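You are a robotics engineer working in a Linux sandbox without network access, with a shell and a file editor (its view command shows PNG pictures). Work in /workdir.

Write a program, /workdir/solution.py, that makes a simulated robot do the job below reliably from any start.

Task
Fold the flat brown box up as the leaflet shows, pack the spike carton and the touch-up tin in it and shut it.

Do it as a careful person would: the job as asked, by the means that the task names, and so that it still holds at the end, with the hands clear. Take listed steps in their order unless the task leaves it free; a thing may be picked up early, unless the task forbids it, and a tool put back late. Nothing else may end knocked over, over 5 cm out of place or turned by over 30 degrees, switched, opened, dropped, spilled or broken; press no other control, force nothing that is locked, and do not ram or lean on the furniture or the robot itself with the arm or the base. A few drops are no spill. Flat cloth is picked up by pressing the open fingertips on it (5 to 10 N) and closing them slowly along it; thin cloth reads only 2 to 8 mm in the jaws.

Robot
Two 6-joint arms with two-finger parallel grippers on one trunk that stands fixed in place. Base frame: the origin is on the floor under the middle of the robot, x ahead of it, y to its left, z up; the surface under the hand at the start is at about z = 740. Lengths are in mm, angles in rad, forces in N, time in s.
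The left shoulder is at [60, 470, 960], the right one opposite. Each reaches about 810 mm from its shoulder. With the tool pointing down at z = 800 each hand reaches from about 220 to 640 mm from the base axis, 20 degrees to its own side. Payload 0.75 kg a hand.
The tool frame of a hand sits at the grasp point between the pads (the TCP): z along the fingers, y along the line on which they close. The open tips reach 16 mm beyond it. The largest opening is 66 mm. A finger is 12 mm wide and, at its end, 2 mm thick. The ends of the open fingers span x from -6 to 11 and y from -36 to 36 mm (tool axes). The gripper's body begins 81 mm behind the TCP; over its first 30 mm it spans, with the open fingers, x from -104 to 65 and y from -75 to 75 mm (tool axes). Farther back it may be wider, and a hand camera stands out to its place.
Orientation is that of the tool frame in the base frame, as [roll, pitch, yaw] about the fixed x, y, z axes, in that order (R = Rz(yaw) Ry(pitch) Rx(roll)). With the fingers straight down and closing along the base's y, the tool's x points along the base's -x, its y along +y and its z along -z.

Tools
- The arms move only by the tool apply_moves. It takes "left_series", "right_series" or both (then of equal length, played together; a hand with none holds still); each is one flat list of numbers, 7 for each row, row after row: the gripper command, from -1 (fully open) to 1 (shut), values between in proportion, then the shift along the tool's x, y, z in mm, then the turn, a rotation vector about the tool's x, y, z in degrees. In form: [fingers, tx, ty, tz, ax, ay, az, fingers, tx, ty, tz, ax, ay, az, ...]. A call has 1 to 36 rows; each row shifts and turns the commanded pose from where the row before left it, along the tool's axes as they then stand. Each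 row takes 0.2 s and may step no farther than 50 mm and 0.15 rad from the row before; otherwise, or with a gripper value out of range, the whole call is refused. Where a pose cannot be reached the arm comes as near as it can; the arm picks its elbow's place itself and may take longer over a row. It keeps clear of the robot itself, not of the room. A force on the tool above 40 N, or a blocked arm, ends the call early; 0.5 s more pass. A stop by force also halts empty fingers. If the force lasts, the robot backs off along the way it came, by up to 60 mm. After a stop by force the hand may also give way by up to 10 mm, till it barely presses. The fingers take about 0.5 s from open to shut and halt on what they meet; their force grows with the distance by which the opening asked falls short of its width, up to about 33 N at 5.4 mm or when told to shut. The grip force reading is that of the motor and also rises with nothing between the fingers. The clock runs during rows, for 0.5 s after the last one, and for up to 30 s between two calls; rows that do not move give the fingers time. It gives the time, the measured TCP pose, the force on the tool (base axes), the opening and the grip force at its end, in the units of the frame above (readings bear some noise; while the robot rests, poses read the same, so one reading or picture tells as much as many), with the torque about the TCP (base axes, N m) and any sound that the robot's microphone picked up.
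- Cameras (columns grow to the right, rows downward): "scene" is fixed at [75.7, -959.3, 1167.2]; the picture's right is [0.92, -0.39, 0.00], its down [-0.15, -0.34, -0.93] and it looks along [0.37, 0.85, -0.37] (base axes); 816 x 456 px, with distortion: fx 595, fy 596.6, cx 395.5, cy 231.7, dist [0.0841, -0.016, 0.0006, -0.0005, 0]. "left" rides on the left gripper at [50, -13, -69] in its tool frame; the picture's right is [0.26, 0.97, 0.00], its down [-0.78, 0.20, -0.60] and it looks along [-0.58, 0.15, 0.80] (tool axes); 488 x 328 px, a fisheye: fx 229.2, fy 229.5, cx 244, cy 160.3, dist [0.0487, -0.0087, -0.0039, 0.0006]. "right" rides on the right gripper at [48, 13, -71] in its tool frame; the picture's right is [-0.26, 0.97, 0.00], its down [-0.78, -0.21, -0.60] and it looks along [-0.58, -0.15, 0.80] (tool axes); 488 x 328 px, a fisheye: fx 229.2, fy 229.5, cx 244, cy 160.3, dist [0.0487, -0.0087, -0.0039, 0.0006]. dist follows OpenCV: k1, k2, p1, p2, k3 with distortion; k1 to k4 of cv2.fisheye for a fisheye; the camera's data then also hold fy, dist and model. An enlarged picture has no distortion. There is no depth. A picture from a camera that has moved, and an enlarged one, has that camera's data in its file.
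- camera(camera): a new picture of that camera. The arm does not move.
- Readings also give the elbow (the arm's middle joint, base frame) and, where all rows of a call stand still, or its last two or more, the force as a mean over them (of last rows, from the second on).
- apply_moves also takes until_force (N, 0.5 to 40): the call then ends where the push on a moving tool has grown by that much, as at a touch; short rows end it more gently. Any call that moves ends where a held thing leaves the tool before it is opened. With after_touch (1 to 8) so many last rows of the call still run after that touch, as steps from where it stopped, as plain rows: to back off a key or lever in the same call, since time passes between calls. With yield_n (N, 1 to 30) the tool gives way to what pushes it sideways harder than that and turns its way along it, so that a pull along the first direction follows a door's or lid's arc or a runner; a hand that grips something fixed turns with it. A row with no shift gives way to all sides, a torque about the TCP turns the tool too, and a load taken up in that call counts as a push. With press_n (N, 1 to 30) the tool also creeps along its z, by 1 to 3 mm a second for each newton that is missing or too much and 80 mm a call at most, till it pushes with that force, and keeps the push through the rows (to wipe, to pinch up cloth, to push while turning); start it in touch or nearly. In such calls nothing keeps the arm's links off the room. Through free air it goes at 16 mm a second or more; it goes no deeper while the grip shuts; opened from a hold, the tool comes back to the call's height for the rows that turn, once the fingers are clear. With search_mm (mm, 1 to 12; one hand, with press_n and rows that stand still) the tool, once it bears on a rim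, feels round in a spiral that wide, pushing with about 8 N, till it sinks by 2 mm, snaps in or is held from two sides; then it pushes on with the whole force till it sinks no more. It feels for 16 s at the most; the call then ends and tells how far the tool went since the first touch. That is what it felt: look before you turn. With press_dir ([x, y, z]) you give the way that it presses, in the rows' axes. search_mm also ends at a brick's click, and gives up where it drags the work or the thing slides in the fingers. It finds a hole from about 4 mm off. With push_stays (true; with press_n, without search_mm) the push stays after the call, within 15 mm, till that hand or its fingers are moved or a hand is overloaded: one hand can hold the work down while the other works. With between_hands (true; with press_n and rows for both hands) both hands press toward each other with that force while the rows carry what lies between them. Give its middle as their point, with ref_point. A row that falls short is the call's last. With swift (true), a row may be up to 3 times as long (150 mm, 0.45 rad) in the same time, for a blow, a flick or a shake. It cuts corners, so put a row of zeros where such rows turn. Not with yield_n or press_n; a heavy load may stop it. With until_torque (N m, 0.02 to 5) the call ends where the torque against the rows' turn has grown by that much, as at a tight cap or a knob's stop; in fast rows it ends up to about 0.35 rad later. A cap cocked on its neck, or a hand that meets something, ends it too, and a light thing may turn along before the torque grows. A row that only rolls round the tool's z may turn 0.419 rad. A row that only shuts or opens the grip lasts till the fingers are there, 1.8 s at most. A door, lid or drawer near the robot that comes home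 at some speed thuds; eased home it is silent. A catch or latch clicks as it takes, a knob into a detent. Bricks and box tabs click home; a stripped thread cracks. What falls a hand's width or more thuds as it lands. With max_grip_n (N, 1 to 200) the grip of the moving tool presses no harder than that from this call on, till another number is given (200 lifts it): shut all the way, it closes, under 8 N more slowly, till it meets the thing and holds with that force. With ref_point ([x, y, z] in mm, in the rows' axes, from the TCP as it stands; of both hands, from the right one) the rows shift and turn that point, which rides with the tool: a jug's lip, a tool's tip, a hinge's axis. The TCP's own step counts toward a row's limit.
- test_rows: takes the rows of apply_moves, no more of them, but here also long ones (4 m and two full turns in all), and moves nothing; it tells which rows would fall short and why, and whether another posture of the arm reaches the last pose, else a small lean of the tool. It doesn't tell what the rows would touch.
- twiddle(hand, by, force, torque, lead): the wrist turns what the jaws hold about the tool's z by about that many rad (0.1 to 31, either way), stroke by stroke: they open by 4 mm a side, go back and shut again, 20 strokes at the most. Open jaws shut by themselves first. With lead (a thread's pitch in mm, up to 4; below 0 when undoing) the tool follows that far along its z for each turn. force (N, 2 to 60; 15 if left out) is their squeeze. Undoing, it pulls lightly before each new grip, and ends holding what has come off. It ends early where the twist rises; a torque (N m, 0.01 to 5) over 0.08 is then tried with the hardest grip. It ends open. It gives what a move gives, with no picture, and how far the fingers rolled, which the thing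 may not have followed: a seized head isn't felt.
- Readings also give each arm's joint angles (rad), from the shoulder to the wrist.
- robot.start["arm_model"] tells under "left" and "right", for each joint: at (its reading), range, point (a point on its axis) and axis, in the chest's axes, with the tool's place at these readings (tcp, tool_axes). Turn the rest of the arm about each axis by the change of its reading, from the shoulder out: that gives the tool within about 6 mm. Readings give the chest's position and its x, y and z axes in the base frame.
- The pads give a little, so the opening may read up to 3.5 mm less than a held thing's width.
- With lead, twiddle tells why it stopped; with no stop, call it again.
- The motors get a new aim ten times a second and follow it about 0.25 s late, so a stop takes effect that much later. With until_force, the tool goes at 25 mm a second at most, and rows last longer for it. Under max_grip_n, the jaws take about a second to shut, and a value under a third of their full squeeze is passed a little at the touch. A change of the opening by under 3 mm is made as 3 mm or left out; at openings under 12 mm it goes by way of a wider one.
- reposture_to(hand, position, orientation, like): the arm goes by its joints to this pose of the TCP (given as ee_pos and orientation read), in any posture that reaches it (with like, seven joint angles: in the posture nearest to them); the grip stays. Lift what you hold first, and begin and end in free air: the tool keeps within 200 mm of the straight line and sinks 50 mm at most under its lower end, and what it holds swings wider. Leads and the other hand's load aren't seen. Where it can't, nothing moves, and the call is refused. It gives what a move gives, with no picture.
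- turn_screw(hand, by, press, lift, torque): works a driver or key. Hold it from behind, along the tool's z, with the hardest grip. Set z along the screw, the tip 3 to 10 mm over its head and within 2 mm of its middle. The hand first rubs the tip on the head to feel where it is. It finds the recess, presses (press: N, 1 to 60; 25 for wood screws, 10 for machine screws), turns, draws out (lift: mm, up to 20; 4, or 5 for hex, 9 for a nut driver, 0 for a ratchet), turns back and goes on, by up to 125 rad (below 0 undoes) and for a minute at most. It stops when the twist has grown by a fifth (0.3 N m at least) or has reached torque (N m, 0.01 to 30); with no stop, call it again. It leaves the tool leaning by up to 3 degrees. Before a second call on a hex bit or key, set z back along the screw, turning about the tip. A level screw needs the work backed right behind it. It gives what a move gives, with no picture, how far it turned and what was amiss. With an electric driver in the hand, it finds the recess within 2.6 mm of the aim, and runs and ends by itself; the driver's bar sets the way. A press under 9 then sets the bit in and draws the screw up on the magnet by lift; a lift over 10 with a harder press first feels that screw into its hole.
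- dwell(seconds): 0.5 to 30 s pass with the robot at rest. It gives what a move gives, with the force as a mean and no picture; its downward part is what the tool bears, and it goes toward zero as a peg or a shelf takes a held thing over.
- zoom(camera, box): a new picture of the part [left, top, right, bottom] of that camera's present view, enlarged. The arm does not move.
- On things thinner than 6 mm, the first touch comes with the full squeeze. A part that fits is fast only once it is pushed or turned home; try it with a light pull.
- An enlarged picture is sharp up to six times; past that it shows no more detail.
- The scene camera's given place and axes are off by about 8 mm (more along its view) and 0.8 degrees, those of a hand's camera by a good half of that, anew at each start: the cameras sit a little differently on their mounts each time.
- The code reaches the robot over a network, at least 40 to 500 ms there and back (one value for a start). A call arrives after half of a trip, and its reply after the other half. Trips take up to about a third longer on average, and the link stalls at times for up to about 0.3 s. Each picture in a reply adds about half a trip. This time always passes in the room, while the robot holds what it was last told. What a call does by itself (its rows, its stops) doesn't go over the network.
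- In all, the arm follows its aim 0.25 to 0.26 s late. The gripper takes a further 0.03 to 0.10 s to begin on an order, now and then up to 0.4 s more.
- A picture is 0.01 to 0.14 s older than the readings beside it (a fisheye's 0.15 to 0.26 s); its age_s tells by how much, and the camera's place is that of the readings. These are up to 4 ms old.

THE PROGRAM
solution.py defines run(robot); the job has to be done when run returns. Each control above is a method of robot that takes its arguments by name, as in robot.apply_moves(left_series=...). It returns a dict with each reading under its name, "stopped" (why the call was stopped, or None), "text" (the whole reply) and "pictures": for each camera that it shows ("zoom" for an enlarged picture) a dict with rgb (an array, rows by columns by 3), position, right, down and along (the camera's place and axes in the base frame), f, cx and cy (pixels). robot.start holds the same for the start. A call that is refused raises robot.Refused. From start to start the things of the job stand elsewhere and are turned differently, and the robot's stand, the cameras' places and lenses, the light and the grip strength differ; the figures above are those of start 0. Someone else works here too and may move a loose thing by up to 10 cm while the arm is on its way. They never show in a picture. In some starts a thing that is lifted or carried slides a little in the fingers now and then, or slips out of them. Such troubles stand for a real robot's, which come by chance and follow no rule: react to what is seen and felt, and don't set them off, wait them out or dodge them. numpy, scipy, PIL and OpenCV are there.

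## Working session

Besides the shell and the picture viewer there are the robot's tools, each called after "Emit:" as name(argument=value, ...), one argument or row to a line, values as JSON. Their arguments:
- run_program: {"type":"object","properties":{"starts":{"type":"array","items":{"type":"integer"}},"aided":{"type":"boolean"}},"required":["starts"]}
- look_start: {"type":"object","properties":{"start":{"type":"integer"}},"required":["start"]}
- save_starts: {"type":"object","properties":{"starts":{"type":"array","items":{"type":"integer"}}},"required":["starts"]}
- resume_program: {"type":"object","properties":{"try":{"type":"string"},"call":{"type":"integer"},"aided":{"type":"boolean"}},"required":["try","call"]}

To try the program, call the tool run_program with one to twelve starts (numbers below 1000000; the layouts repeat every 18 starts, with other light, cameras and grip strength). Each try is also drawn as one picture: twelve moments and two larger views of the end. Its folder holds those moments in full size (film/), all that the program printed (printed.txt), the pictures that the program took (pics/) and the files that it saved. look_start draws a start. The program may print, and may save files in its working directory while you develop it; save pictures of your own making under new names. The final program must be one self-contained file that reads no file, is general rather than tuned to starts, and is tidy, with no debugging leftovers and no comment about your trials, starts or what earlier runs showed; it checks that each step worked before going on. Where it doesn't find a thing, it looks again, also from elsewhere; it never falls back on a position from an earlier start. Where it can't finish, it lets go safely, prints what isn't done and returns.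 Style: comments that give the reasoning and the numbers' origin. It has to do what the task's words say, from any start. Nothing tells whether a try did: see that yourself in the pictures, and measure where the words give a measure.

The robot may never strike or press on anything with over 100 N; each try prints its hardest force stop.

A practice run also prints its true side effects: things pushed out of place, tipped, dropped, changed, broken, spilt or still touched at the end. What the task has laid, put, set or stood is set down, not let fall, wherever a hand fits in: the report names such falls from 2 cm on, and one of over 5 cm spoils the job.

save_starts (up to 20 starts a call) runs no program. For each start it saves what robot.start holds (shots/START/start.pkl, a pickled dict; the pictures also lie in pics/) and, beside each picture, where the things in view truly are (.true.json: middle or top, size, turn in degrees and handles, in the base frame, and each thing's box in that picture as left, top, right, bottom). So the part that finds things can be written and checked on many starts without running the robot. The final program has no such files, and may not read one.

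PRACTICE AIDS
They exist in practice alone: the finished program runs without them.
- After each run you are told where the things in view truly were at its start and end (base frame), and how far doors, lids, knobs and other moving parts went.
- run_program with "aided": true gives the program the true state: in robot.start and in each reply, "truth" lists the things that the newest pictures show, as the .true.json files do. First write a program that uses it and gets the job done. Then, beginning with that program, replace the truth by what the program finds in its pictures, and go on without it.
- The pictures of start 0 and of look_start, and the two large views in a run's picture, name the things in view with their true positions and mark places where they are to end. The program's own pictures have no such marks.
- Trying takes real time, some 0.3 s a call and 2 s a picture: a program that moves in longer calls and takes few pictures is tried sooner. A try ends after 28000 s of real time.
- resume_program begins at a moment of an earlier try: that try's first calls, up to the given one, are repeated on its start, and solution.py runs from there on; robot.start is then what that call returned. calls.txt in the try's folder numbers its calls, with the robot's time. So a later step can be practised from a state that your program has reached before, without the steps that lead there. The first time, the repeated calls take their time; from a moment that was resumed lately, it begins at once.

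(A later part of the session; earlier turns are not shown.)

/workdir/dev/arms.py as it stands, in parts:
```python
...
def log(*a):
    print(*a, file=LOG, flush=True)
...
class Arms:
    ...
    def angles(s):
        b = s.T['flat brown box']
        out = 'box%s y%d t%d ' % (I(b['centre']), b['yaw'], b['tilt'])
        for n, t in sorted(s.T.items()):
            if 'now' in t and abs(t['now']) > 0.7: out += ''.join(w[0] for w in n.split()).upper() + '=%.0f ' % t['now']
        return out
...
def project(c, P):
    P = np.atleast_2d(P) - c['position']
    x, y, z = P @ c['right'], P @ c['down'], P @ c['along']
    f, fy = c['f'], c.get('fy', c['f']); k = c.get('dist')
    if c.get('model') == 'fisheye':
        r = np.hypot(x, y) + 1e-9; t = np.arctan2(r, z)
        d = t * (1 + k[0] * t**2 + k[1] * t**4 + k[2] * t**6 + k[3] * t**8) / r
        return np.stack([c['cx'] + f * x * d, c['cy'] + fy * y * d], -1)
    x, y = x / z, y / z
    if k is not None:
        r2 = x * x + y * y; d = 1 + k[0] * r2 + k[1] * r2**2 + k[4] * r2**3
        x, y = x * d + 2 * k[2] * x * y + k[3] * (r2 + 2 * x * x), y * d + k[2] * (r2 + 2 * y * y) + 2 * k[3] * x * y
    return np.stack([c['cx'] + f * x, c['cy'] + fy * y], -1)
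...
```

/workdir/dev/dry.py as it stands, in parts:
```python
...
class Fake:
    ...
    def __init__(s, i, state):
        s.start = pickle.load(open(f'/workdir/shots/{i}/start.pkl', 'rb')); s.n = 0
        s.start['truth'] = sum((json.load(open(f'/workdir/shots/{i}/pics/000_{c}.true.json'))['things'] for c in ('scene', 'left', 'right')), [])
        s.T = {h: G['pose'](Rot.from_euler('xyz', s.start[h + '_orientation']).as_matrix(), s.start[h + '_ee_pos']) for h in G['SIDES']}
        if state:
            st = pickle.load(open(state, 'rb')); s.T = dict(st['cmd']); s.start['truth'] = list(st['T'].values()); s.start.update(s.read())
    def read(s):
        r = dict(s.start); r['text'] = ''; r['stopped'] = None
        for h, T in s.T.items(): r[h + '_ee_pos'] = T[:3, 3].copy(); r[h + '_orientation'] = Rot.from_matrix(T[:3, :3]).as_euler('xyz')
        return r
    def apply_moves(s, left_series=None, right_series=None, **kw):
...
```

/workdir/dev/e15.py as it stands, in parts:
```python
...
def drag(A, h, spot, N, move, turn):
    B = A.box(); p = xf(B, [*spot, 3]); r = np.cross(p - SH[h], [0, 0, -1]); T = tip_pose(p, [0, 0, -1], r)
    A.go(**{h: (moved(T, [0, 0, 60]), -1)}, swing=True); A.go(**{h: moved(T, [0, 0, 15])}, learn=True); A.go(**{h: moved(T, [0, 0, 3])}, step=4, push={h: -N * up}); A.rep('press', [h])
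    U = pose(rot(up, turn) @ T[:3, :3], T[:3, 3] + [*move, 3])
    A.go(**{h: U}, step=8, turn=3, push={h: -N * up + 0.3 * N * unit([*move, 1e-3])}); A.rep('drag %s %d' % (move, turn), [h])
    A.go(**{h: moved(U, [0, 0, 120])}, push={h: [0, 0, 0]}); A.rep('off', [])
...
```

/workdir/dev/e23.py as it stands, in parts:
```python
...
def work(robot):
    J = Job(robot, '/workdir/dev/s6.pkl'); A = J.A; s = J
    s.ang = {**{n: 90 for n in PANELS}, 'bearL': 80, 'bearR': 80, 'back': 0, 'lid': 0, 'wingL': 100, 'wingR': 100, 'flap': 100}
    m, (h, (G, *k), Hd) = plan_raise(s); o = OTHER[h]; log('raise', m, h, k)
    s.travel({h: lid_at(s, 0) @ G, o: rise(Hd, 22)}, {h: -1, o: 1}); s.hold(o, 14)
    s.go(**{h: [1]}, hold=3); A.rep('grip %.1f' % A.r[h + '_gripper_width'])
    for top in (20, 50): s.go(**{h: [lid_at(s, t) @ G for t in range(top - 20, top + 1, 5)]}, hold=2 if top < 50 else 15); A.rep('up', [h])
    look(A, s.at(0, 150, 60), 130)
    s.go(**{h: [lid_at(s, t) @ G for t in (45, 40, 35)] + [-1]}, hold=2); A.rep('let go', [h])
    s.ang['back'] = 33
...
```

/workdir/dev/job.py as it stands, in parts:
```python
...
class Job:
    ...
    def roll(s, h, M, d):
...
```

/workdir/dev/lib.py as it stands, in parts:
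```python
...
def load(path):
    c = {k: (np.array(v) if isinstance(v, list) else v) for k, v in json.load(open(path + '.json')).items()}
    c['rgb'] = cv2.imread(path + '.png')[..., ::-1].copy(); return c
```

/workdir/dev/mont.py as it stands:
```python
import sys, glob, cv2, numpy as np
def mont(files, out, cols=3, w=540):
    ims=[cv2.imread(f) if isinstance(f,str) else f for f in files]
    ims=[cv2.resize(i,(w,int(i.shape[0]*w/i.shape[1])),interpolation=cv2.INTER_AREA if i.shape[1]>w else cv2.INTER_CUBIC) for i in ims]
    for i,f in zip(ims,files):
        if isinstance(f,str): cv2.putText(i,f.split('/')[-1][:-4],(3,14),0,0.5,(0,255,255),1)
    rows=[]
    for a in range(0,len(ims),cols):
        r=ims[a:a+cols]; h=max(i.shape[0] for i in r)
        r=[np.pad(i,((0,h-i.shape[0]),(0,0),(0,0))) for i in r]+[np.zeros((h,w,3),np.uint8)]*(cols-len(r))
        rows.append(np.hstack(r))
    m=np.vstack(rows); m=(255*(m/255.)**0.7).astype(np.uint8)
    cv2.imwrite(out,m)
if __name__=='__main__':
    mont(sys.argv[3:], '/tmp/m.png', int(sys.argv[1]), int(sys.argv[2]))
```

View /tmp/m.png

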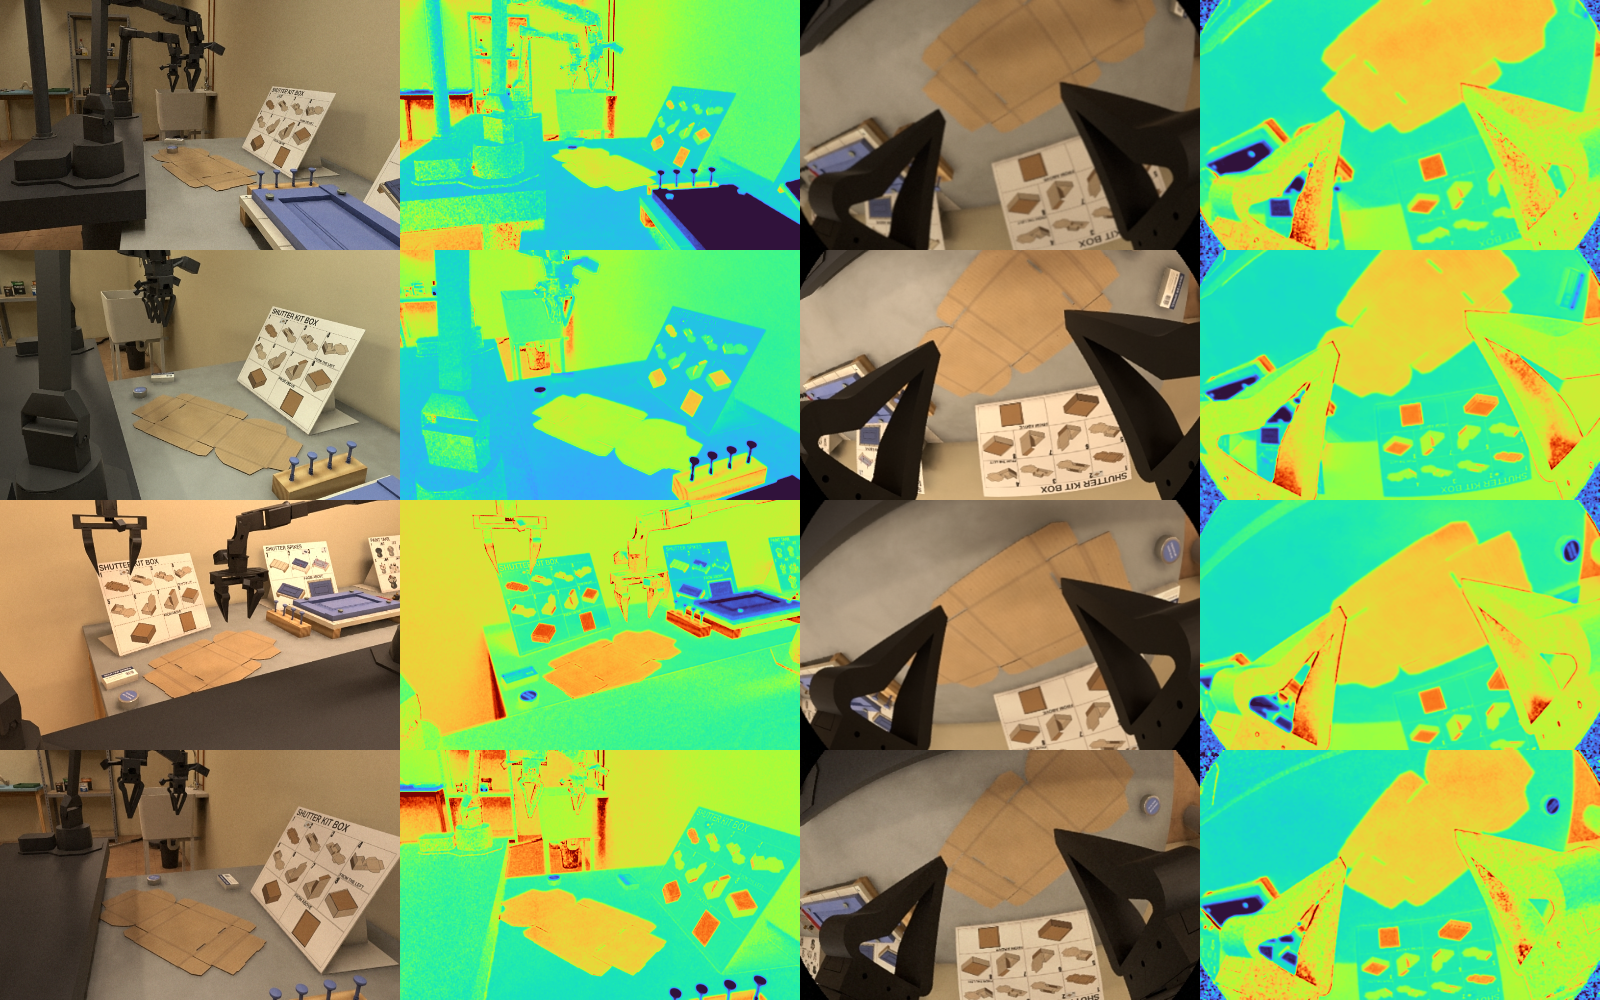

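```bash
mkdir -p /workdir/src; cd /workdir/src; cat > a_maths.py <<'E'
import re

import cv2
import numpy as np
from scipy.spatial.distance import cdist
from scipy.spatial.transform import Rotation

TABLE = 740.0                   # height of the bench top
UP = np.array([0.0, 0.0, 1.0])
HANDS = ('left', 'right')
OTHER = {'left': 'right', 'right': 'left'}


class Trouble(Exception):
    """A step did not go as planned; the hands back off and the job is looked at anew."""


# ---------------------------------------------------------------- poses (4 x 4, mm and degrees)

def unit(v):
    v = np.asarray(v, float)
    return v / np.linalg.norm(v)


def cs(deg):
    return np.cos(np.radians(deg)), np.sin(np.radians(deg))


def cross(a, b):
    return np.array([a[1] * b[2] - a[2] * b[1], a[2] * b[0] - a[0] * b[2], a[0] * b[1] - a[1] * b[0]])


def turned(vector):
    """Rotation matrix of a rotation vector."""
    return cv2.Rodrigues(np.radians(np.asarray(vector, float)))[0]


def rot(axis, deg):
    return turned(unit(axis) * deg)


def rotvec(R):
    return np.degrees(Rotation.from_matrix(R).as_rotvec())


def pose(R, p):
    T = np.eye(4)
    T[:3, :3], T[:3, 3] = R, p
    return T


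def inv(T):
    return pose(T[:3, :3].T, -T[:3, :3].T @ T[:3, 3])


def xf(T, points):
    return np.asarray(points, float) @ T[:3, :3].T + T[:3, 3]


def about(point, R):
    return pose(R, point - R @ point)


def moved(T, shift):
    return pose(T[:3, :3], T[:3, 3] + shift)


def rise(T, height):
    return moved(T, height * UP)


def on_table(x, y, yaw):
    return pose(rot(UP, yaw), [x, y, TABLE])


def yaw_of(T):
    return np.degrees(np.arctan2(T[1, 0], T[0, 0]))


def between(A, B, share):
    R = A[:3, :3] @ turned(share * rotvec(A[:3, :3].T @ B[:3, :3]))
    return pose(R, A[:3, 3] + share * (B[:3, 3] - A[:3, 3]))


def apart(A, B, mm, deg):
    """Distance of two poses in steps of at most mm and deg."""
    turn = np.linalg.norm(rotvec(A[:3, :3].T @ B[:3, :3]))
    return max(np.linalg.norm(A[:3, 3] - B[:3, 3]) / mm, turn / deg)


def frame(z, y):
    """Axes with this z, and y as near as can be to the one given."""
    z = unit(z)
    y = unit(np.asarray(y, float) - z * (z @ y))
    return np.column_stack([cross(y, z), y, z])


def lean(toward, deg):
    """Direction that points down, leaning by deg toward a level direction."""
    c, s = cs(deg)
    return np.r_[s * unit(toward[:2]), -c]

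E
cat > d_blank.py <<'E'

# ---------------------------------------------------------------- the box
# Box frame: origin under the middle of the floor, y toward the lid, z up. The outlines are those of
# the flat blank, measured in rectified pictures; the card is 3 mm thick and bends about its middle.

CARD = 3.0
HALF_W, HALF_D, WALL = 86.5, 81.5, 53.0         # floor's half width and half depth, walls' height
LID_AT, FLAP_AT, WING_AT = 134.6, 287.5, 82.0   # creases of lid, flap and wings
EAR_AT = 78.3


def mirrored(outline):
    return [(-x, y) for x, y in outline][::-1]


def whole(half):
    return half + mirrored(half)


def make_panels():
    """name: (parent, point on the crease, direction away from the crease, outline)"""
    panels = {
        'floor': (None, (0, 0), (0, 1), whole([(HALF_W, -HALF_D), (HALF_W, HALF_D)])),
        'front': ('floor', (0, -HALF_D), (0, -1), whole([(HALF_W, -134.6), (HALF_W, -HALF_D)])),
        'top': ('front', (0, -134.6), (0, -1), whole([(81.5, -141.5), (81.5, -134.6)])),
        'inner': ('top', (0, -141.5), (0, -1), whole([(79.5, -191), (81.5, -141.5)])),
        'back': ('floor', (0, HALF_D), (0, 1), whole([(HALF_W, HALF_D), (HALF_W, LID_AT)])),
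        'lid': ('back', (0, LID_AT), (0, 1), whole([(82.5, LID_AT), (82.5, FLAP_AT)])),
        'flap': ('lid', (0, FLAP_AT), (0, 1), whole([(78, FLAP_AT), (66, 333.5)]))}
    side = [(HALF_W, -EAR_AT), (139.5, -EAR_AT), (139.5, EAR_AT), (HALF_W, EAR_AT)]
    ear = [(89, EAR_AT), (137, EAR_AT), (137, 118), (127, 136.5), (89, 136.5)]
    wing = [(WING_AT, 141), (92, 142), (104, 151), (114, 163), (128.5, 190), (128.5, 264), (WING_AT, 281)]
    for sign, tag, flip in ((1, '+', list), (-1, '-', mirrored)):
        panels['side' + tag] = ('floor', (sign * HALF_W, 0), (sign, 0), flip(side))
        panels['front ear' + tag] = ('side' + tag, (sign * 113, -EAR_AT), (0, -1), flip([(x, -y) for x, y in ear]))
        panels['back ear' + tag] = ('side' + tag, (sign * 113, EAR_AT), (0, 1), flip(ear))
        panels['wing' + tag] = ('lid', (sign * WING_AT, 227), (sign, 0), flip(wing))
    return panels


PANELS = make_panels()


def placed(angles):
    """Where each panel's flat coordinates lie in the box frame at these fold angles.

    'tray' is the angle by which the floor is tipped up about its back crease."""
    out = {'floor': about(np.array([0, HALF_D, CARD / 2]), rot([-1, 0, 0], angles.get('tray', 0)))}
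    for name, (parent, crease, away, _) in PANELS.items():
        if parent:
            R = rot([away[1], -away[0], 0], angles.get(name, 0))
            out[name] = out[parent] @ about(np.array([*crease, CARD / 2]), R)
    return out


def rim(outline, step):
    """Points along an outline, each with the outline's direction there."""
    corners = np.array(outline, float)
    points, ways = [], []
    for a, b in zip(corners, np.roll(corners, -1, 0)):
        n = int(np.linalg.norm(b - a) / step) + 1
        points += [a + (b - a) * (i + 0.5) / n for i in range(n)]
        ways += [unit(b - a)] * n
    return np.pad(points, ((0, 0), (0, 1))), np.pad(ways, ((0, 0), (0, 1)))


def spread(outline, step):
    """Points all over a panel, in the middle of the card."""
    corners = np.array(outline, np.float32)
    (x0, y0), (x1, y1) = corners.min(0), corners.max(0)
    inner = [(x, y) for x in np.arange(x0 + step, x1 - step / 2, step) for y in np.arange(y0 + step, y1 - step / 2, step)
             if cv2.pointPolygonTest(corners, (x, y), False) > 0]
    flat = np.vstack([corners, rim(outline, step)[0][:, :2], np.reshape(inner, (-1, 2))])
    return np.c_[flat, np.full(len(flat), CARD / 2)]


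SPREAD = {name: spread(panel[3], 12) for name, panel in PANELS.items()}
RIMS = {name: rim(panel[3], 6) for name, panel in PANELS.items()}


def card(B, angles, skip=(), above=6):
    """Points of the card (base frame) that stand higher than `above` over the table."""
    where = placed(angles)
    points = np.vstack([xf(where[name], SPREAD[name]) for name in PANELS if name not in skip])
    return xf(B, points[points[:, 2] > above])

E
cat > e_vision.py <<'E'

# ---------------------------------------------------------------- seeing

CARD_TINT = 0.45                # log(red / blue) of the card, over that of the bench


def pick(image, uv):
    """Image values at pixel positions of any shape; 0 outside."""
    flat = np.ascontiguousarray(uv, np.float32).reshape(-1, 2)
    rows = np.pad(flat, ((0, -len(flat) % 512), (0, 0))).reshape(-1, 512, 2)
    values = cv2.remap(image, rows, None, cv2.INTER_LINEAR)
    return values.reshape(-1, *image.shape[2:])[:len(flat)].reshape(*uv.shape[:-1], *image.shape[2:])


class View:
    """One picture, with a correction (shift, turn about `pivot`) of where its camera is said to be."""

    def __init__(self, name, picture, pivot, fix, doubt, bench=None):
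        self.name, self.lens, self.pivot = name, picture, np.asarray(pivot, float)
        self.T = pose(np.column_stack([picture[k] for k in ('right', 'down', 'along')]), picture['position'])
        self.prior, self.fix, self.doubt = np.array(fix, float), np.array(fix, float), np.array(doubt, float)
        rgb = cv2.GaussianBlur(picture['rgb'].astype(np.float32), (0, 0), 0.7) + 2
        self.size = rgb.shape[:2]
        tint, light = np.log(rgb[..., 0] / rgb[..., 2]), np.log(rgb.mean(2))
        self.bench = self.bench_colour(tint, light) if bench is None else bench
        self.tint, self.light = (tint - self.bench[0]) / CARD_TINT, light - self.bench[1]
        # The robot is nearly black and hides what is behind it; thin dark lines are the card's cut edges.
        dark = cv2.morphologyEx((self.light < -0.85).astype(np.uint8), cv2.MORPH_OPEN, np.ones((5, 5), np.uint8))
        self.known = 1 - cv2.dilate(dark, np.ones((5, 5), np.uint8)).astype(np.float32)
        self.card = np.clip(self.tint, 0, 1)
        self.vote = (2 * self.card - 1) * self.known

    def bench_colour(self, tint, light):
        """The bench is the least red of the large, bright areas in front of the robot."""
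        grid = np.stack(np.meshgrid(np.arange(220, 640, 8), np.arange(-380, 200, 8), [TABLE]), -1).reshape(-1, 3)
        uv = self.project(grid)
        uv = uv[((uv > 2) & (uv < np.array(self.size[::-1]) - 3)).all(1)]
        tints, lights = pick(tint, uv), pick(light, uv)
        bright = lights > np.percentile(lights, 80) - 0.6
        grey = bright & (np.abs(tints - np.percentile(tints[bright], 15)) < 0.1)
        return np.median(tints[grey]), np.median(lights[grey])

    def camera(self, fix=None):
        fix = self.fix if fix is None else fix
        return moved(about(self.pivot, turned(fix[3:])), fix[:3]) @ self.T

    def project(self, points, fix=None):
        x, y, z = np.moveaxis(xf(inv(self.camera(fix)), points), -1, 0)
        lens, k = self.lens, self.lens.get('dist')
        if lens.get('model') == 'fisheye':
            r = np.hypot(x, y) + 1e-9
            t = np.minimum(np.arctan2(r, z), 1.6)
            t2 = t * t
            scale = t * (1 + t2 * (k[0] + t2 * (k[1] + t2 * (k[2] + t2 * k[3])))) / r
            x, y = x * scale, y * scale
        else:
            x, y = x / np.maximum(z, 1), y / np.maximum(z, 1)
            if k is not None:
                r2 = np.minimum(x * x + y * y, 1.5)
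                scale = 1 + r2 * (k[0] + r2 * (k[1] + r2 * k[4]))
                x, y = (x * scale + 2 * k[2] * x * y + k[3] * (r2 + 2 * x * x),
                        y * scale + k[2] * (r2 + 2 * y * y) + 2 * k[3] * x * y)
        return np.stack([lens['cx'] + lens['f'] * x, lens['cy'] + lens.get('fy', lens['f']) * y], -1)

    def cover(self, B, where):
        """The pixels that the card would cover."""
        mask = np.zeros(self.size, np.uint8)
        for name, panel in PANELS.items():
            points = xf(B @ where[name], RINGS[name])
            low, high = (np.clip(16 * self.project(points + z * (B @ where[name])[:3, 2]), -1e5, 1e5) for z in (0, CARD))
            for ring in (low, (low + high) / 2, high):
                cv2.fillPoly(mask, [ring.astype(np.int32)], 1, shift=4)
        return mask.astype(np.float32)

    def outline(self, B, where):
        """Points of the card's silhouette (box frame), where they show, and the outward normals there."""
        low = np.vstack([xf(where[name], RIMS[name][0]) for name in PANELS])
        thick = np.vstack([np.tile(CARD * where[name][:3, 2], (len(RIMS[name][0]), 1)) for name in PANELS])
        way = np.vstack([RIMS[name][1] @ where[name][:3, :3].T for name in PANELS])
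        a, b, c = (self.project(xf(B, p)) for p in (low, low + thick, low + way))
        scale = np.linalg.norm(c - a, axis=1, keepdims=True) + 1e-9
        normal = (c - a)[:, ::-1] * [1, -1] / scale
        mask, found = self.cover(B, where), []
        for n in (normal, -normal):
            outer = (((b - a) * n).sum(1) > 0)[:, None]
            uv = np.where(outer, b, a)
            free = pick(mask, uv[:, None] + n[:, None] * np.array([2.0, 4.0, 6.0])[:, None]).max(1) < 0.3
            good = free & (pick(mask, uv - n) > 0.5)
            found.append(np.hstack([low + outer * thick, uv, n, scale])[good])
        found = np.vstack(found)
        return found[:, :3], found[:, 3:5], found[:, 5:7], found[:, 7]

    def edges(self, uv, normal, reach):
        """Along each normal: how far off the step from card to bench lies, if there is one, and if it could show."""
        steps = np.arange(-reach - 4, reach + 5)
        line = uv[:, None] + normal[:, None] * steps[:, None]
        values, known = pick(self.card, line), pick(self.known, line)
        n = 2 * reach + 3
        drop = sum(values[:, 3 - i:3 - i + n] - values[:, 3 + i:3 + i + n] for i in (1, 2, 3)) / 3
        clear = np.min([known[:, i:i + n] for i in range(7)], 0) > 0.5
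        rank = np.where(clear, drop * (1 - 0.4 * (steps[3:-3] / reach) ** 2), 0)[:, 1:-1]
        rows, best = np.arange(len(uv)), rank.argmax(1) + 1
        before, peak, after = (drop[rows, best + i] for i in (-1, 0, 1))
        fine = np.clip(0.5 * (before - after) / np.minimum(before - 2 * peak + after, -1e-3), -1, 1)
        return steps[3:-3][best] + fine, clear[rows, best] & (peak > 0.35), clear[:, reach + 1]


RINGS = {name: np.pad(np.vstack([np.linspace(a, b, int(np.hypot(*np.subtract(a, b)) / 15) + 2)[:-1]
                                 for a, b in zip(panel[3], panel[3][1:] + panel[3][:1])]), ((0, 0), (0, 1)))
         for name, panel in PANELS.items()}


def fit_box(views, place, doubt, angles, reaches=(26, 18, 12, 8, 5, 4)):
    """Moves the box (x, y, yaw) and corrects the cameras until the silhouettes agree.

    Robust least squares on the distances from the model's outline to the card's edge in the pictures.
    Returns the place and, for each view, the share of the outline that was found and its point count."""
    where = placed(angles)
    prior = np.concatenate([place] + [v.prior for v in views])
    stiff = 1 / np.concatenate([doubt] + [v.doubt for v in views]) ** 2
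    x = np.concatenate([place] + [v.fix for v in views]).astype(float)
    for reach in reaches:
        seen, quality = [], []
        for v in views:
            points, uv, normal, scale = v.outline(on_table(*x[:3]), where)
            off, found, could = v.edges(uv, normal, reach) if len(uv) else (np.zeros(0), np.zeros(0, bool), np.zeros(0, bool))
            # An edge is good to about a pixel and a millimetre; neighbours share their errors, hence the factor.
            seen.append((points[found], normal[found], (uv * normal).sum(1)[found] + off[found], 1.5 * (0.7 + scale[found])))
            quality.append(((found & (np.abs(off) < 1.5 + 1.5 * scale)).sum() / max(could.sum(), 1), could.sum()))
        for _ in range(3):
            H, g = np.diag(stiff), stiff * (prior - x)
            for i, (v, (points, normal, target, sigma)) in enumerate(zip(views, seen)):
                own = np.r_[0:3, 3 + 6 * i:9 + 6 * i]
                if len(points):
                    tries = x[own] + np.vstack([np.zeros(9), 0.01 * np.eye(9)])
                    at = np.array([(v.project(xf(on_table(*t[:3]), points), t[3:]) * normal).sum(1) for t in tries])
                    J, miss = (at[1:] - at[0]) / 0.01, target - at[0]
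                    weight = 1 / (sigma ** 2 * (1 + (miss / (0.25 * reach)) ** 2) * max(1, reach / 6) ** 2)
                    H[np.ix_(own, own)] += (J * weight) @ J.T
                    g[own] += J @ (weight * miss)
            x += np.linalg.solve(H, g)
            for i, v in enumerate(views):
                v.fix = x[3 + 6 * i:9 + 6 * i].copy()
    return x[:3], quality


def search_box(views, angles, xs, ys, yaws):
    """The place on this grid at which the card shows inside the model's outline and none around it."""
    where = placed(angles)
    inside = np.vstack([xf(where[name], SPREAD[name]) for name in PANELS])[::9]
    flat = xf(on_table(0, 0, 0), card(np.eye(4), angles, above=-9))[:, :2]
    around = np.stack(np.meshgrid(np.arange(-180, 181, 22), np.arange(-235, 380, 22)), -1).reshape(-1, 2)
    gap = cdist(around, flat).min(1)
    around = np.pad(around[(gap > 14) & (gap < 42)], ((0, 0), (0, 1)))
    points = np.vstack([inside, around])
    weight = np.r_[np.full(len(inside), 1 / len(inside)), np.full(len(around), -1 / len(around))]
    shifts = np.stack(np.meshgrid(xs, ys, [0]), -1).reshape(-1, 1, 3)
    scores = np.array([sum(pick(v.vote, v.project(shifts + xf(on_table(0, 0, yaw), points))) @ weight for v in views)
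                       for yaw in yaws])
    i, j = np.unravel_index(scores.argmax(), scores.shape)
    return np.array([*shifts[j, 0, :2], yaws[i]])

E
cat > /workdir/dev/vlib.py <<'E'
import sys, json, os, glob, pickle, time
sys.path.insert(0,'/workdir/dev')
from mont import mont
for f_ in sorted(glob.glob('/workdir/src/[a-h]_*.py')): exec(compile(open(f_).read(), f_, 'exec'))
np.set_printoptions(precision=1, suppress=True, linewidth=200)
def start(i):
    st=pickle.load(open(f'/workdir/shots/{i}/start.pkl','rb')); T={}
    for f in glob.glob(f'/workdir/shots/{i}/pics/*.true.json'):
        T.update({t['name']:t for t in json.load(open(f))['things']})
    return st,T
def draw(v,B,ang,k=1):
    im=cv2.resize(v.lens['rgb'][...,::-1],None,fx=k,fy=k,interpolation=cv2.INTER_CUBIC)
    P,uv,n,sc=v.outline(B,placed(ang))
    if len(uv):
        off,found,could=v.edges(uv,n,4)
        for p,f,c in zip(uv,found,could):
            cv2.circle(im,tuple(int(16*((x+.5)*k-.5)) for x in np.clip(p,-999,9999)),20,(0,255,0) if f else (0,0,255) if c else (255,128,0),-1,cv2.LINE_AA,4)
    return im
E
cat > /tmp/v3.py <<'E'
exec(open('/workdir/dev/vlib.py').read())
from multiprocessing import Pool
def f(i):
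    st,T=start(i); b=T['flat brown box']; true=np.array([*b['centre'][:2],b['yaw']])
    mk=lambda: [View('scene',st['pictures']['scene'],st['pictures']['scene']['position'],np.zeros(6),[7]*3+[.7]*3)]+[View(h,st['pictures'][h],st[h+'_ee_pos'],np.zeros(6),[4]*3+[3]*3) for h in HANDS if st[h+'_ee_pos'][1]<500]
    t=time.time(); V=mk()
    p0=search_box(V,{},np.arange(260,620,18),np.arange(-360,120,18),np.arange(0,360,9.)); t1=time.time()
    p,q=fit_box(V,p0,[40,40,15],{}); t2=time.time()
    e=lambda p:(p-true+180)%360-180
    out='%2d coarse %s fine %s q %s (%.1f %.1fs)'%(i,e(p0),e(p),' '.join('%.2f/%d'%k for k in q),t1-t,t2-t1)
    p,q=fit_box(V,true,[.3,.3,.3],{})
    for v in V[1:]:
        R=Rotation.from_euler('xyz',st[v.name+'_orientation']).as_matrix()
        out+=' %s %s %s'%(v.name[0],v.fix[:3],R.T@v.fix[3:])
    return out
with Pool(2) as P:
    for r in P.imap(f,range(36)): print(r)
E
python3 /tmp/v3.py
```

```text
 0 coarse [ 56. -90. 175.] fine [  64.2 -132.5  178.1] q 0.49/269 0.74/61 0.40/181 (2.2 0.2s) l [-1.8  0.6  2.6] [ 2.8 -0.1 -0.4] r [ 0.   3.7 -2.1] [ 1.7 -3.3  3.3]
 1 coarse [  34.  108. -180.] fine [ 55.1 129.5 176.7] q 0.47/266 0.48/193 (1.3 0.2s) r [-5.3  6.2 -0.7] [-1.4 -4.5 -2.3]
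 2 coarse [25.  0. -1.] fine [ 6.6 -3.  -0.1] q 0.94/267 1.08/51 1.01/181 (2.0 0.2s) l [-0.1  4.6  5. ] [-1.5  0.9  4.1] r [-3.6  1.6 -1. ] [-2.2  0.3  4.6]
 3 coarse [  52. -135. -178.] fine [  45.3 -153.6 -176.5] q 0.47/260 0.68/81 0.43/199 (2.2 0.2s) l [0.8 4.8 1.3] [-3.3 -0.7  3.5] r [-3.8 -1.3  2.3] [-0.8  1.1  0.7]
 4 coarse [ 12. -24.  -3.] fine [-0.4  7.1 -0.2] q 1.01/250 1.08/72 1.02/183 (2.2 0.2s) l [ 3.8 -5.1 -2.2] [-3.7 -0.5  0.6] r [-2.7 -9.5  4.5] [-1.2  2.8 -2.9]
 5 coarse [ 2. 26. -3.] fine [ 0.7 -4.4  0. ] q 0.90/252 1.00/211 (1.3 0.1s) r [-0.4  2.  -0.6] [ 1.8 -0.3  3.6]
 6 coarse [ 1. 18.  2.] fine [-3.4  4.   0.6] q 0.94/265 0.93/227 (1.4 0.2s) r [ 2.5 -0.3 -4.7] [-1.4 -1.2  2.3]
 7 coarse [  1. -27.   7.] fine [ -7.8 -10.9  -0.2] q 0.98/266 1.05/39 1.04/199 (2.0 0.2s) l [ 2.4 -2.2 -0.3] [-0.9 -1.8  0.1] r [3.5 9.  2. ] [-0.7 -2.4 -1. ]
 8 coarse [ -99.  105. -179.] fine [-103.6   91.3 -179. ] q 0.45/277 0.58/93 0.46/157 (2.1 0.2s) l [ 1.7 -4.1 -0.3] [ 2.1 -0.8 -1.7] r [ 5.5 -1.4 -3.1] [0.7 0.5 1.9]
 9 coarse [ 45. -88. 173.] fine [  74.2 -118.6  177. ] q 0.57/256 0.54/173 0.55/185 (1.8 0.2s) l [-1.1 -2.5  0.6] [-0.   0.2  5.2] r [ 1.   0.  -0.6] [ 2.5 -4.6  0.9]
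10 coarse [-21.   3.  -2.] fine [-1.3 -2.6  0.8] q 1.00/265 1.01/133 1.00/210 (2.0 0.2s) l [3.2 3.4 0.1] [-3.9 -0.   0.9] r [-0.8 -2.2  1.3] [ 1.8 -3.7 -3.3]
11 coarse [ -16.  118. -178.] fine [ -17.8  136.5 -176.2] q 0.49/230 0.56/115 0.54/178 (1.9 0.2s) l [0.3 1.1 1.8] [-3.  -2.7 -0.1] r [-3.9  4.1  3.7] [-2.4 -0.2  0.2]
12 coarse [-1.  8. -1.] fine [-1.  -2.5  1.1] q 1.00/269 0.00/34 1.03/190 (2.1 0.2s) l [0. 0. 0.] [0. 0. 0.] r [ 0.7  2.4 -2.4] [-0.3 -2.5  2.3]
13 coarse [-3. 29.  0.] fine [-1.  -5.1 -0.6] q 1.00/268 1.04/84 1.01/165 (2.1 0.2s) l [-3.2 -1.8  0.3] [-0.1  0.4 -0.3] r [ 3.   8.3 -2.7] [-3.1 -1.9 -0.1]
14 coarse [ 4. -5.  5.] fine [-1.1 -1.2 -0.3] q 1.00/267 1.06/72 1.00/215 (1.9 0.1s) l [ 0.2 -2.1  1.3] [ 1.  -1.7  1.3] r [ 0.2  2.7 -4. ] [-2.   4.8 -0.4]
15 coarse [ 1. -1. -2.] fine [-5.5 -3.3 -0.2] q 0.96/224 1.02/88 1.02/216 (2.2 0.3s) l [-3.6 -3.  -1.5] [ 0.6 -2.4  1.6] r [ 6.8  6.5 -2.1] [0.3 1.3 1.2]
16 coarse [  2. -26.  -3.] fine [-9.7  1.8 -0.5] q 0.91/259 0.92/143 1.00/193 (1.7 0.2s) l [ 5.9 -3.  -0.1] [-3.2 -2.5  0.3] r [ 7.4 -4.2 -5.3] [ 0.6 -1.  -0.2]
17 coarse [-6.  6.  2.] fine [-0.1 -4.8 -0. ] q 1.00/262 1.09/85 1.00/217 (2.4 0.3s) l [-1.  -1.8  0.8] [ 3.7  1.4 -1.7] r [1.  7.7 0.5] [ 1.3 -1.9  0.2]
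18 coarse [20. 18. -5.] fine [ 4.5 -1.4  0.3] q 0.93/270 1.05/113 1.01/174 (2.3 0.2s) l [-0.7 -3.5 -2.8] [1.9 0.4 0. ] r [-3.2  4.9  6.6] [ 2.  -3.5  3.6]
19 coarse [  52.  126. -180.] fine [ 75.3 136.6 176.3] q 0.56/251 0.54/226 0.51/186 (2.4 0.3s) l [-10.6  -3.8   3.4] [ 2.  -0.6 -3.3] r [-8.4  2.4  2. ] [-2.  -4.7 -1.8]
20 coarse [ 7.  0. -1.] fine [-0.5 -5.9 -0.3] q 1.00/270 1.16/45 1.00/169 (2.6 0.2s) l [-1.6  3.9  2.4] [-3.5  0.7  2.8] r [-0.2  0.  -0. ] [-2.9 -0.1  4.4]
21 coarse [  52.  -99. -178.] fine [  58.8 -146.6 -176.9] q 0.41/263 0.00/34 0.44/211 (2.4 0.2s) l [0. 0. 0.] [0. 0. 0.] r [-8.9  3.4  7.3] [-1.   0.8  0.8]
22 coarse [ 12. -24.  -3.] fine [ 5.6  6.1 -0.7] q 1.02/250 1.01/73 1.03/188 (1.8 0.2s) l [0.  1.5 0.9] [-1.4 -0.   0.2] r [-3.  -7.5  6.8] [-1.9  3.  -2.3]
23 coarse [ 2. 26. -3.] fine [-0.9  5.5  0.4] q 1.00/271 1.00/203 (1.1 0.1s) r [-0.5 -2.8 -0.5] [ 1.9 -0.   3.6]
24 coarse [1. 0. 1.] fine [-0.5  2.2 -0.3] q 0.94/262 0.97/199 1.01/174 (2.5 0.3s) l [ 1.7 -4.6  1.6] [-2.7 -3.4  3.5] r [-1.1 -0.4 -5.5] [-0.7 -1.1  1.9]
25 coarse [ 1. -9.  7.] fine [-2.5 -4.2 -0.2] q 1.00/268 1.05/102 1.03/198 (2.3 0.3s) l [-1.3 -0.2 -1.3] [-0.8 -2.1  0.3] r [5.1 7.6 0.5] [ 0.6 -1.7 -0.9]
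26 coarse [ -81.  105. -179.] fine [-105.9   95.7 -178.3] q 0.52/234 0.68/128 0.51/157 (2.3 0.2s) l [-0.6 -3.   2.9] [ 2.2  0.3 -1.9] r [ 1.2 -2.2  4.5] [1.4 0.8 1.9]
27 coarse [ 9.  2. -7.] fine [-8.8 -2.   0.5] q 0.95/272 1.03/34 1.01/168 (2.3 0.2s) l [-1.2  0.1  0.9] [1.  1.6 3.1] r [ 8.5 -2.8 -4.7] [ 2.6 -4.9  0.9]
28 coarse [-3. 22. -2.] fine [5.1 1.2 0.4] q 1.00/264 1.01/180 1.05/210 (1.8 0.2s) l [-2.7 -0.4  3.3] [-3.5 -1.3  1.6] r [-4.1 -1.1 -2.1] [ 2.8 -2.5 -3.6]
29 coarse [ -34.  118. -178.] fine [ -32.8  135.2 -176.8] q 0.61/194 0.58/118 0.54/166 (2.4 0.3s) l [-0.2  1.8  3.7] [-3.4 -2.4  0.5] r [ 0.3  0.6 -1.6] [-2.7 -1.2  0.6]
30 coarse [17.  8. -1.] fine [ 4.6 -1.5  0.2] q 1.01/209 1.09/123 1.02/168 (1.7 0.1s) l [ 0.2  2.2 -1.9] [-0.1  0.1  5.7] r [-3.1  1.8 -1.4] [-0.3 -1.5  2.3]
31 coarse [15. 11.  0.] fine [ -1.  -10.1  -0.2] q 1.00/265 1.00/48 1.01/154 (2.1 0.3s) l [-0.4  0.2 -0.2] [-0.2  1.2 -0.2] r [ 3.5  7.4 -2.6] [-2.1 -2.9 -0.4]
32 coarse [22. -5. -4.] fine [ 3.  -0.1 -0.1] q 1.00/259 1.20/80 1.00/214 (2.2 0.3s) l [-0.5 -2.7  0.5] [1.9 0.1 0.9] r [-4.1  0.4  2.2] [-2.7  5.   0.3]
33 coarse [ 1. -1. -2.] fine [-7.4 -3.7  0. ] q 1.00/231 1.02/62 1.00/155 (2.3 0.3s) l [ 1.7 -4.9 -0.7] [-0.  -1.6  1.5] r [ 5.1  6.1 -3.3] [-1.4  0.7  1.5]
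34 coarse [ 2. -8. -3.] fine [-2.5  0.2  0.3] q 0.93/276 0.92/158 1.01/186 (2.3 0.3s) l [ 2.5 -1.4  0.5] [-3.2 -3.4 -0.7] r [-0.3 -1.6 -2.1] [ 0.3 -0.7 -0.4]
35 coarse [ 30. -84.   2.] fine [-6.1 -8.5 -0.8] q 1.01/238 0.94/145 (1.4 0.2s) r [ 5.4  6.5 -8.9] [ 1.9 -0.8 -0.2]
```

```bash
cd /workdir/src; cat > b_arm.py <<'E'

# ---------------------------------------------------------------- one arm's geometry
# Lengths from the arm model: shoulder to elbow, elbow to wrist, wrist to TCP. The joints are taken as
# waist azimuth, upper arm elevation, elbow bend, forearm roll, wrist pitch and wrist roll.

SHOULDER = {'left': np.array([60.0, 470, 960]), 'right': np.array([60.0, -470, 960])}
UPPER, FORE, HAND = 305.9, 300.0, 200.0
TIP = 16.0                      # the fingertips' reach beyond the TCP
OPEN, SHUT = 66.0, 0.0          # openings of the jaws
STIFFNESS = np.array([60.0, 290, 300, 24, 140, 12])         # N m / rad, measured by pressing on the bench
STICTION = np.array([0.15, 0.8, 0.4, 0.2, 0.3, 0.15])       # degrees that each joint stays behind its command


def bearing(azimuth, elevation):
    return np.array([np.cos(elevation) * np.cos(azimuth), np.cos(elevation) * np.sin(azimuth), np.sin(elevation)])


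def span(hand, T):
    """Distance from the shoulder to the wrist."""
    return np.linalg.norm(T[:3, 3] - HAND * T[:3, 2] - SHOULDER[hand])


def joints(hand, T):
    y, z = T[:3, 1], T[:3, 2]
    wrist = T[:3, 3] - HAND * z - SHOULDER[hand]
    d, azimuth = np.linalg.norm(wrist), np.arctan2(wrist[1], wrist[0])
    up = np.arcsin(wrist[2] / d) + np.arccos(min((d * d + UPPER ** 2 - FORE ** 2) / (2 * d * UPPER), 1))
    bend = np.arccos(min((d * d - UPPER ** 2 - FORE ** 2) / (2 * UPPER * FORE), 1))
    along, aside = bearing(azimuth, up - bend), bearing(azimuth + np.pi / 2, 0)
    above = cross(along, aside)
    pitch, roll = np.arccos(np.clip(z @ along, -1, 1)), np.arctan2(z @ aside, -z @ above)
    axis = np.cos(roll) * aside + np.sin(roll) * above
    return np.degrees([azimuth, up, bend, roll, pitch, np.arctan2(cross(axis, y) @ z, axis @ y)])


def tool_at(hand, q):
    azimuth, up, bend, roll, pitch, spin = np.radians(q)
    along, aside = bearing(azimuth, up - bend), bearing(azimuth + np.pi / 2, 0)
    axis = np.cos(roll) * aside + np.sin(roll) * cross(along, aside)
    z = np.cos(pitch) * along + np.sin(pitch) * cross(axis, along)
    y = np.cos(spin) * axis + np.sin(spin) * cross(z, axis)
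    return pose(np.column_stack([cross(y, z), y, z]), SHOULDER[hand] + UPPER * bearing(azimuth, up) + FORE * along + HAND * z)


def tip_of(T):
    return T[:3, 3] + TIP * T[:3, 2]


def yielding(hand, q, force):
    """Degrees by which each joint gives way to a force on the fingertips."""
    here = tip_of(tool_at(hand, q))
    levers = np.array([tip_of(tool_at(hand, q + 0.01 * e)) - here for e in np.eye(6)]) / np.radians(0.01)
    return np.degrees(levers @ force / 1000 / STIFFNESS)


def give(hand, T, force):
    """How far the soft arm gives way to a force on the fingertips."""
    q = joints(hand, T)
    return np.linalg.norm(tip_of(tool_at(hand, q + 0.01 * yielding(hand, q, force))) - tip_of(tool_at(hand, q))) / 0.01


def ease(hand, T):
    """Roughly the mm left to the arm's limits: full stretch, joint stops and the straight wrist."""
    _, up, _, roll, pitch, spin = joints(hand, T)
    d = span(hand, T)
    return min(595 - d, d - 180, 6 * (up - 11), 2 * (pitch - 18), 2 * (120 - pitch), 2 * (110 - abs(roll)), 2 * (165 - abs(spin)))


def tip_pose(p, z, y):
    """The pose with the middle of the fingertips at p."""
    R = frame(z, y)
    return pose(R, np.asarray(p, float) - TIP * R[:, 2])


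def finger_pose(p, z, side, flip, opening=OPEN):
    """The pose with the tip of the finger on that side at p; flip says which way round the hand is."""
    T = tip_pose(p, z, flip * np.asarray(side, float))
    return moved(T, -flip * opening / 2 * T[:3, 1] - 2 * T[:3, 0])

E
cat > c_motion.py <<'E'

# ---------------------------------------------------------------- moving both arms

class Arms:
    """Turns poses into rows. The joints are soft and sticky, so each command leads its aim by what
    the joints will lag and by what they will give under the load that the hand is to push with.

    Poses in and out are true ones; `fix` holds the shift and turn from a hand's reading to its true pose."""

    def __init__(self, robot):
        self.robot, self.reply, self.heard = robot, robot.start, ''
        self.fix = {h: np.zeros(6) for h in HANDS}
        self.opening = {h: float(robot.start[h + '_gripper_width']) for h in HANDS}
        self.rest()

    def rest(self):
        """After a stop the robot's commands are where the hands are."""
        self.sent = {h: self.read(h) for h in HANDS}
        self.goal = dict(self.sent)
        self.load = {h: np.zeros(3) for h in HANDS}
        self.drag = {h: np.zeros(6) for h in HANDS}

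    def read(self, hand):
        return pose(Rotation.from_euler('xyz', self.reply[hand + '_orientation']).as_matrix(), self.reply[hand + '_ee_pos'])

    def true(self, hand, T):
        return pose(turned(self.fix[hand][3:]) @ T[:3, :3], T[:3, 3] + self.fix[hand][:3])

    def as_read(self, hand, T):
        return pose(turned(-self.fix[hand][3:]) @ T[:3, :3], T[:3, 3] - self.fix[hand][:3])

    def at(self, hand):
        return self.true(hand, self.read(hand))

    def aim(self, hand):
        return self.true(hand, self.goal[hand])

    def tip(self, hand):
        return tip_of(self.at(hand))

    def width(self, hand):
        return self.reply[hand + '_gripper_width']

    def command(self, hand, load):
        q = joints(hand, self.goal[hand])
        return tool_at(hand, q + STICTION * self.drag[hand] + yielding(hand, q, load))

    def path(self, ways, step, turn, swing):
        """Cuts the ways into rows of (pose, opening); the k-th entries of both hands are reached together."""
        now = {h: (self.goal[h], self.opening[h]) for h in ways}
        rows = []
        for k in range(max(map(len, ways.values()))):
            lines, count = {}, 1
            for h, way in ways.items():
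                entry = way[min(k, len(way) - 1)]
                T, opening = entry if isinstance(entry, tuple) else (None, entry) if np.isscalar(entry) else (entry, now[h][1])
                start, end = now[h][0], now[h][0] if T is None else self.as_read(h, T)
                if swing:
                    ends = joints(h, start), joints(h, end)
                    lines[h] = lambda t, h=h, q=ends: tool_at(h, q[0] + t * (q[1] - q[0]))
                else:
                    lines[h] = lambda t, a=start, b=end: between(a, b, t)
                marks = [lines[h](t) for t in np.linspace(0, 1, 11 if swing else 2)]
                longest = max(apart(a, b, step, turn) for a, b in zip(marks, marks[1:]))
                count = max(count, int(np.ceil((len(marks) - 1) * longest - 1e-6)))
                now[h] = end, opening
            rows += [{h: (lines[h]((i + 1) / count), now[h][1]) for h in ways} for i in range(count)]
        return rows

    def go(self, ways, step=30.0, turn=7.0, hold=0, swing=False, push=None, press=None, along=None, free=False, **options):
        """ways: for each hand a list of poses, openings or (pose, opening), or one of these.

        push: the force that a hand is to exert by the end. press: the robot keeps this force `along` a
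        direction by itself. free: the move ends in free air, so what is left of the error is made up
        for in the next move. swing: go by the joints instead of in a straight line."""
        rows = self.path({h: w if isinstance(w, list) else [w] for h, w in ways.items()}, step, turn, swing)
        want = {h: np.array((push or {}).get(h, self.load[h]), float) for h in ways}
        pressing = {}
        if press:
            pressing = {h: self.goal[h][:3, 2] if along is None else unit(along) for h in ways}
            want = {h: w + (press - w @ pressing[h]) * pressing[h] for h, w in want.items()}
            options['press_n'] = press
            if along is not None:
                options['press_dir'] = (self.sent[next(iter(ways))][:3, :3].T @ unit(along)).tolist()
        commands = []
        for k, row in enumerate(rows + rows[-1:] * hold):
            for h, (T, opening) in row.items():
                if not press:
                    self.drag[h] = np.clip(self.drag[h] + (joints(h, T) - joints(h, self.goal[h])) / 0.3, -1, 1)
                self.goal[h], self.opening[h] = T, opening
                self.load[h] = self.load[h] + (want[h] - self.load[h]) / max(len(rows) - k, 1)
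            commands.append({h: (self.command(h, self.load[h]), self.opening[h]) for h in row})
        self.send(commands, pressing, options)
        for h in ways:
            off = self.read(h)[:3, 3] - self.goal[h][:3, 3]
            if press:
                self.goal[h] = moved(self.goal[h], (off @ pressing[h]) * pressing[h])
                self.sent[h] = self.command(h, self.load[h])
            elif free:
                self.sent[h] = moved(self.sent[h], off)

    def send(self, commands, pressing, options):
        carrying, slips = options.pop('carrying', False), 0
        while commands:
            series, played = {h + '_series': [] for h in commands[0]}, []
            while commands and len(played) < 36:
                parts = int(max(apart(self.sent[h], T, 46, 8.2) for h, (T, _) in commands[0].items())) + 1
                for h, (T, opening) in commands[0].items():
                    T, R = between(self.sent[h], T, 1 / parts), self.sent[h][:3, :3]
                    shift, self.sent[h] = T[:3, 3] - self.sent[h][:3, 3], T
                    if pressing:
                        shift -= (shift @ pressing[h]) * pressing[h]
                    grip = float(np.clip(1 - 2 * opening / OPEN, -1, 1))
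                    series[h + '_series'] += [grip, *(R.T @ shift).tolist(), *rotvec(R.T @ T[:3, :3]).tolist()]
                played.append(commands.pop(0) if parts == 1 else commands[0])
            self.reply = self.robot.apply_moves(**series, **options)
            self.heard += ' '.join(re.findall(r'heard: (.*)', self.reply['text']))
            why = self.reply['stopped'] or ('out of reach' if 'out of reach' in self.reply['text'] else None)
            if not why:
                continue
            row, slips = re.search(r'row (\d+)', why), slips + 1
            if 'left the tool' not in why or carrying or not row or slips > 5:
                self.rest()
                raise Trouble(why)
            # Card that slides out from between the fingers counts as a lost load. Nothing is wrong then,
            # but the stop has taken the push off both hands, so that is put back before going on.
            self.sent = {h: self.read(h) for h in HANDS}
            idle = {h: (self.command(h, 0.85 * self.load[h]), self.opening[h]) for h in HANDS if not pressing}
            commands = played[int(row[1]) - 1:] + commands
            commands = [{**idle, **each} for each in commands[:1] + commands]

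E
cat > /workdir/dev/x1.py <<'E'
import pickle
def run(robot):
    A = Arms(robot); out = []; T = {}
    for t in robot.start['truth']: T[t['name']] = t
    b = T['flat brown box']; B = on_table(*b['centre'][:2], b['yaw'])
    park = lambda h: tip_pose([370, 330 if h == 'left' else -330, TABLE + 200], lean([1, 0], 5), [140 if h == 'left' else -140, 310, 0])
    rng = np.random.default_rng(1)
    A.go({h: park(h) for h in HANDS}, swing=True)
    for h in HANDS:
        k = 0; Ts = []
        while len(Ts) < 14:
            p = xf(B, [rng.uniform(-100, 100), rng.uniform(-150, 280), rng.uniform(60, 160)])
            z = lean(cs(rng.uniform(0, 360)), rng.choice([0, 12, 25, 38])); P = tip_pose(p, z, [*cs(rng.uniform(0, 360)), 0])
            if ease(h, P) > 10 and 300 < p[0] < 500 and 280 < (p - 200 * z)[0] < 520 and abs(p[1]) < 220 and (p - 200 * z)[1] * (1 if h == 'left' else -1) > -100: Ts.append(P)
        for P in sorted(Ts, key=lambda P: joints(h, P)[5]):
            A.go({h: [rise(A.aim(h), 30), rise(P, 30), P]}, swing=True, hold=1, step=40)
            r = robot.camera(camera=h)
            out.append((h, A.read(h), r['pictures'][h], r[h + '_joint angles'], [t for t in r['truth'] if t['name'] == 'flat brown box']))
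        A.go({h: [rise(A.aim(h), 30), park(h)]}, swing=True, step=40)
    pickle.dump((b, out), open('data.pkl', 'wb'))
E
cat a_*.py b_*.py c_*.py ../dev/x1.py > ../solution.py; cd ..; python3 -m py_compile solution.py
```

```text
(no output)
```

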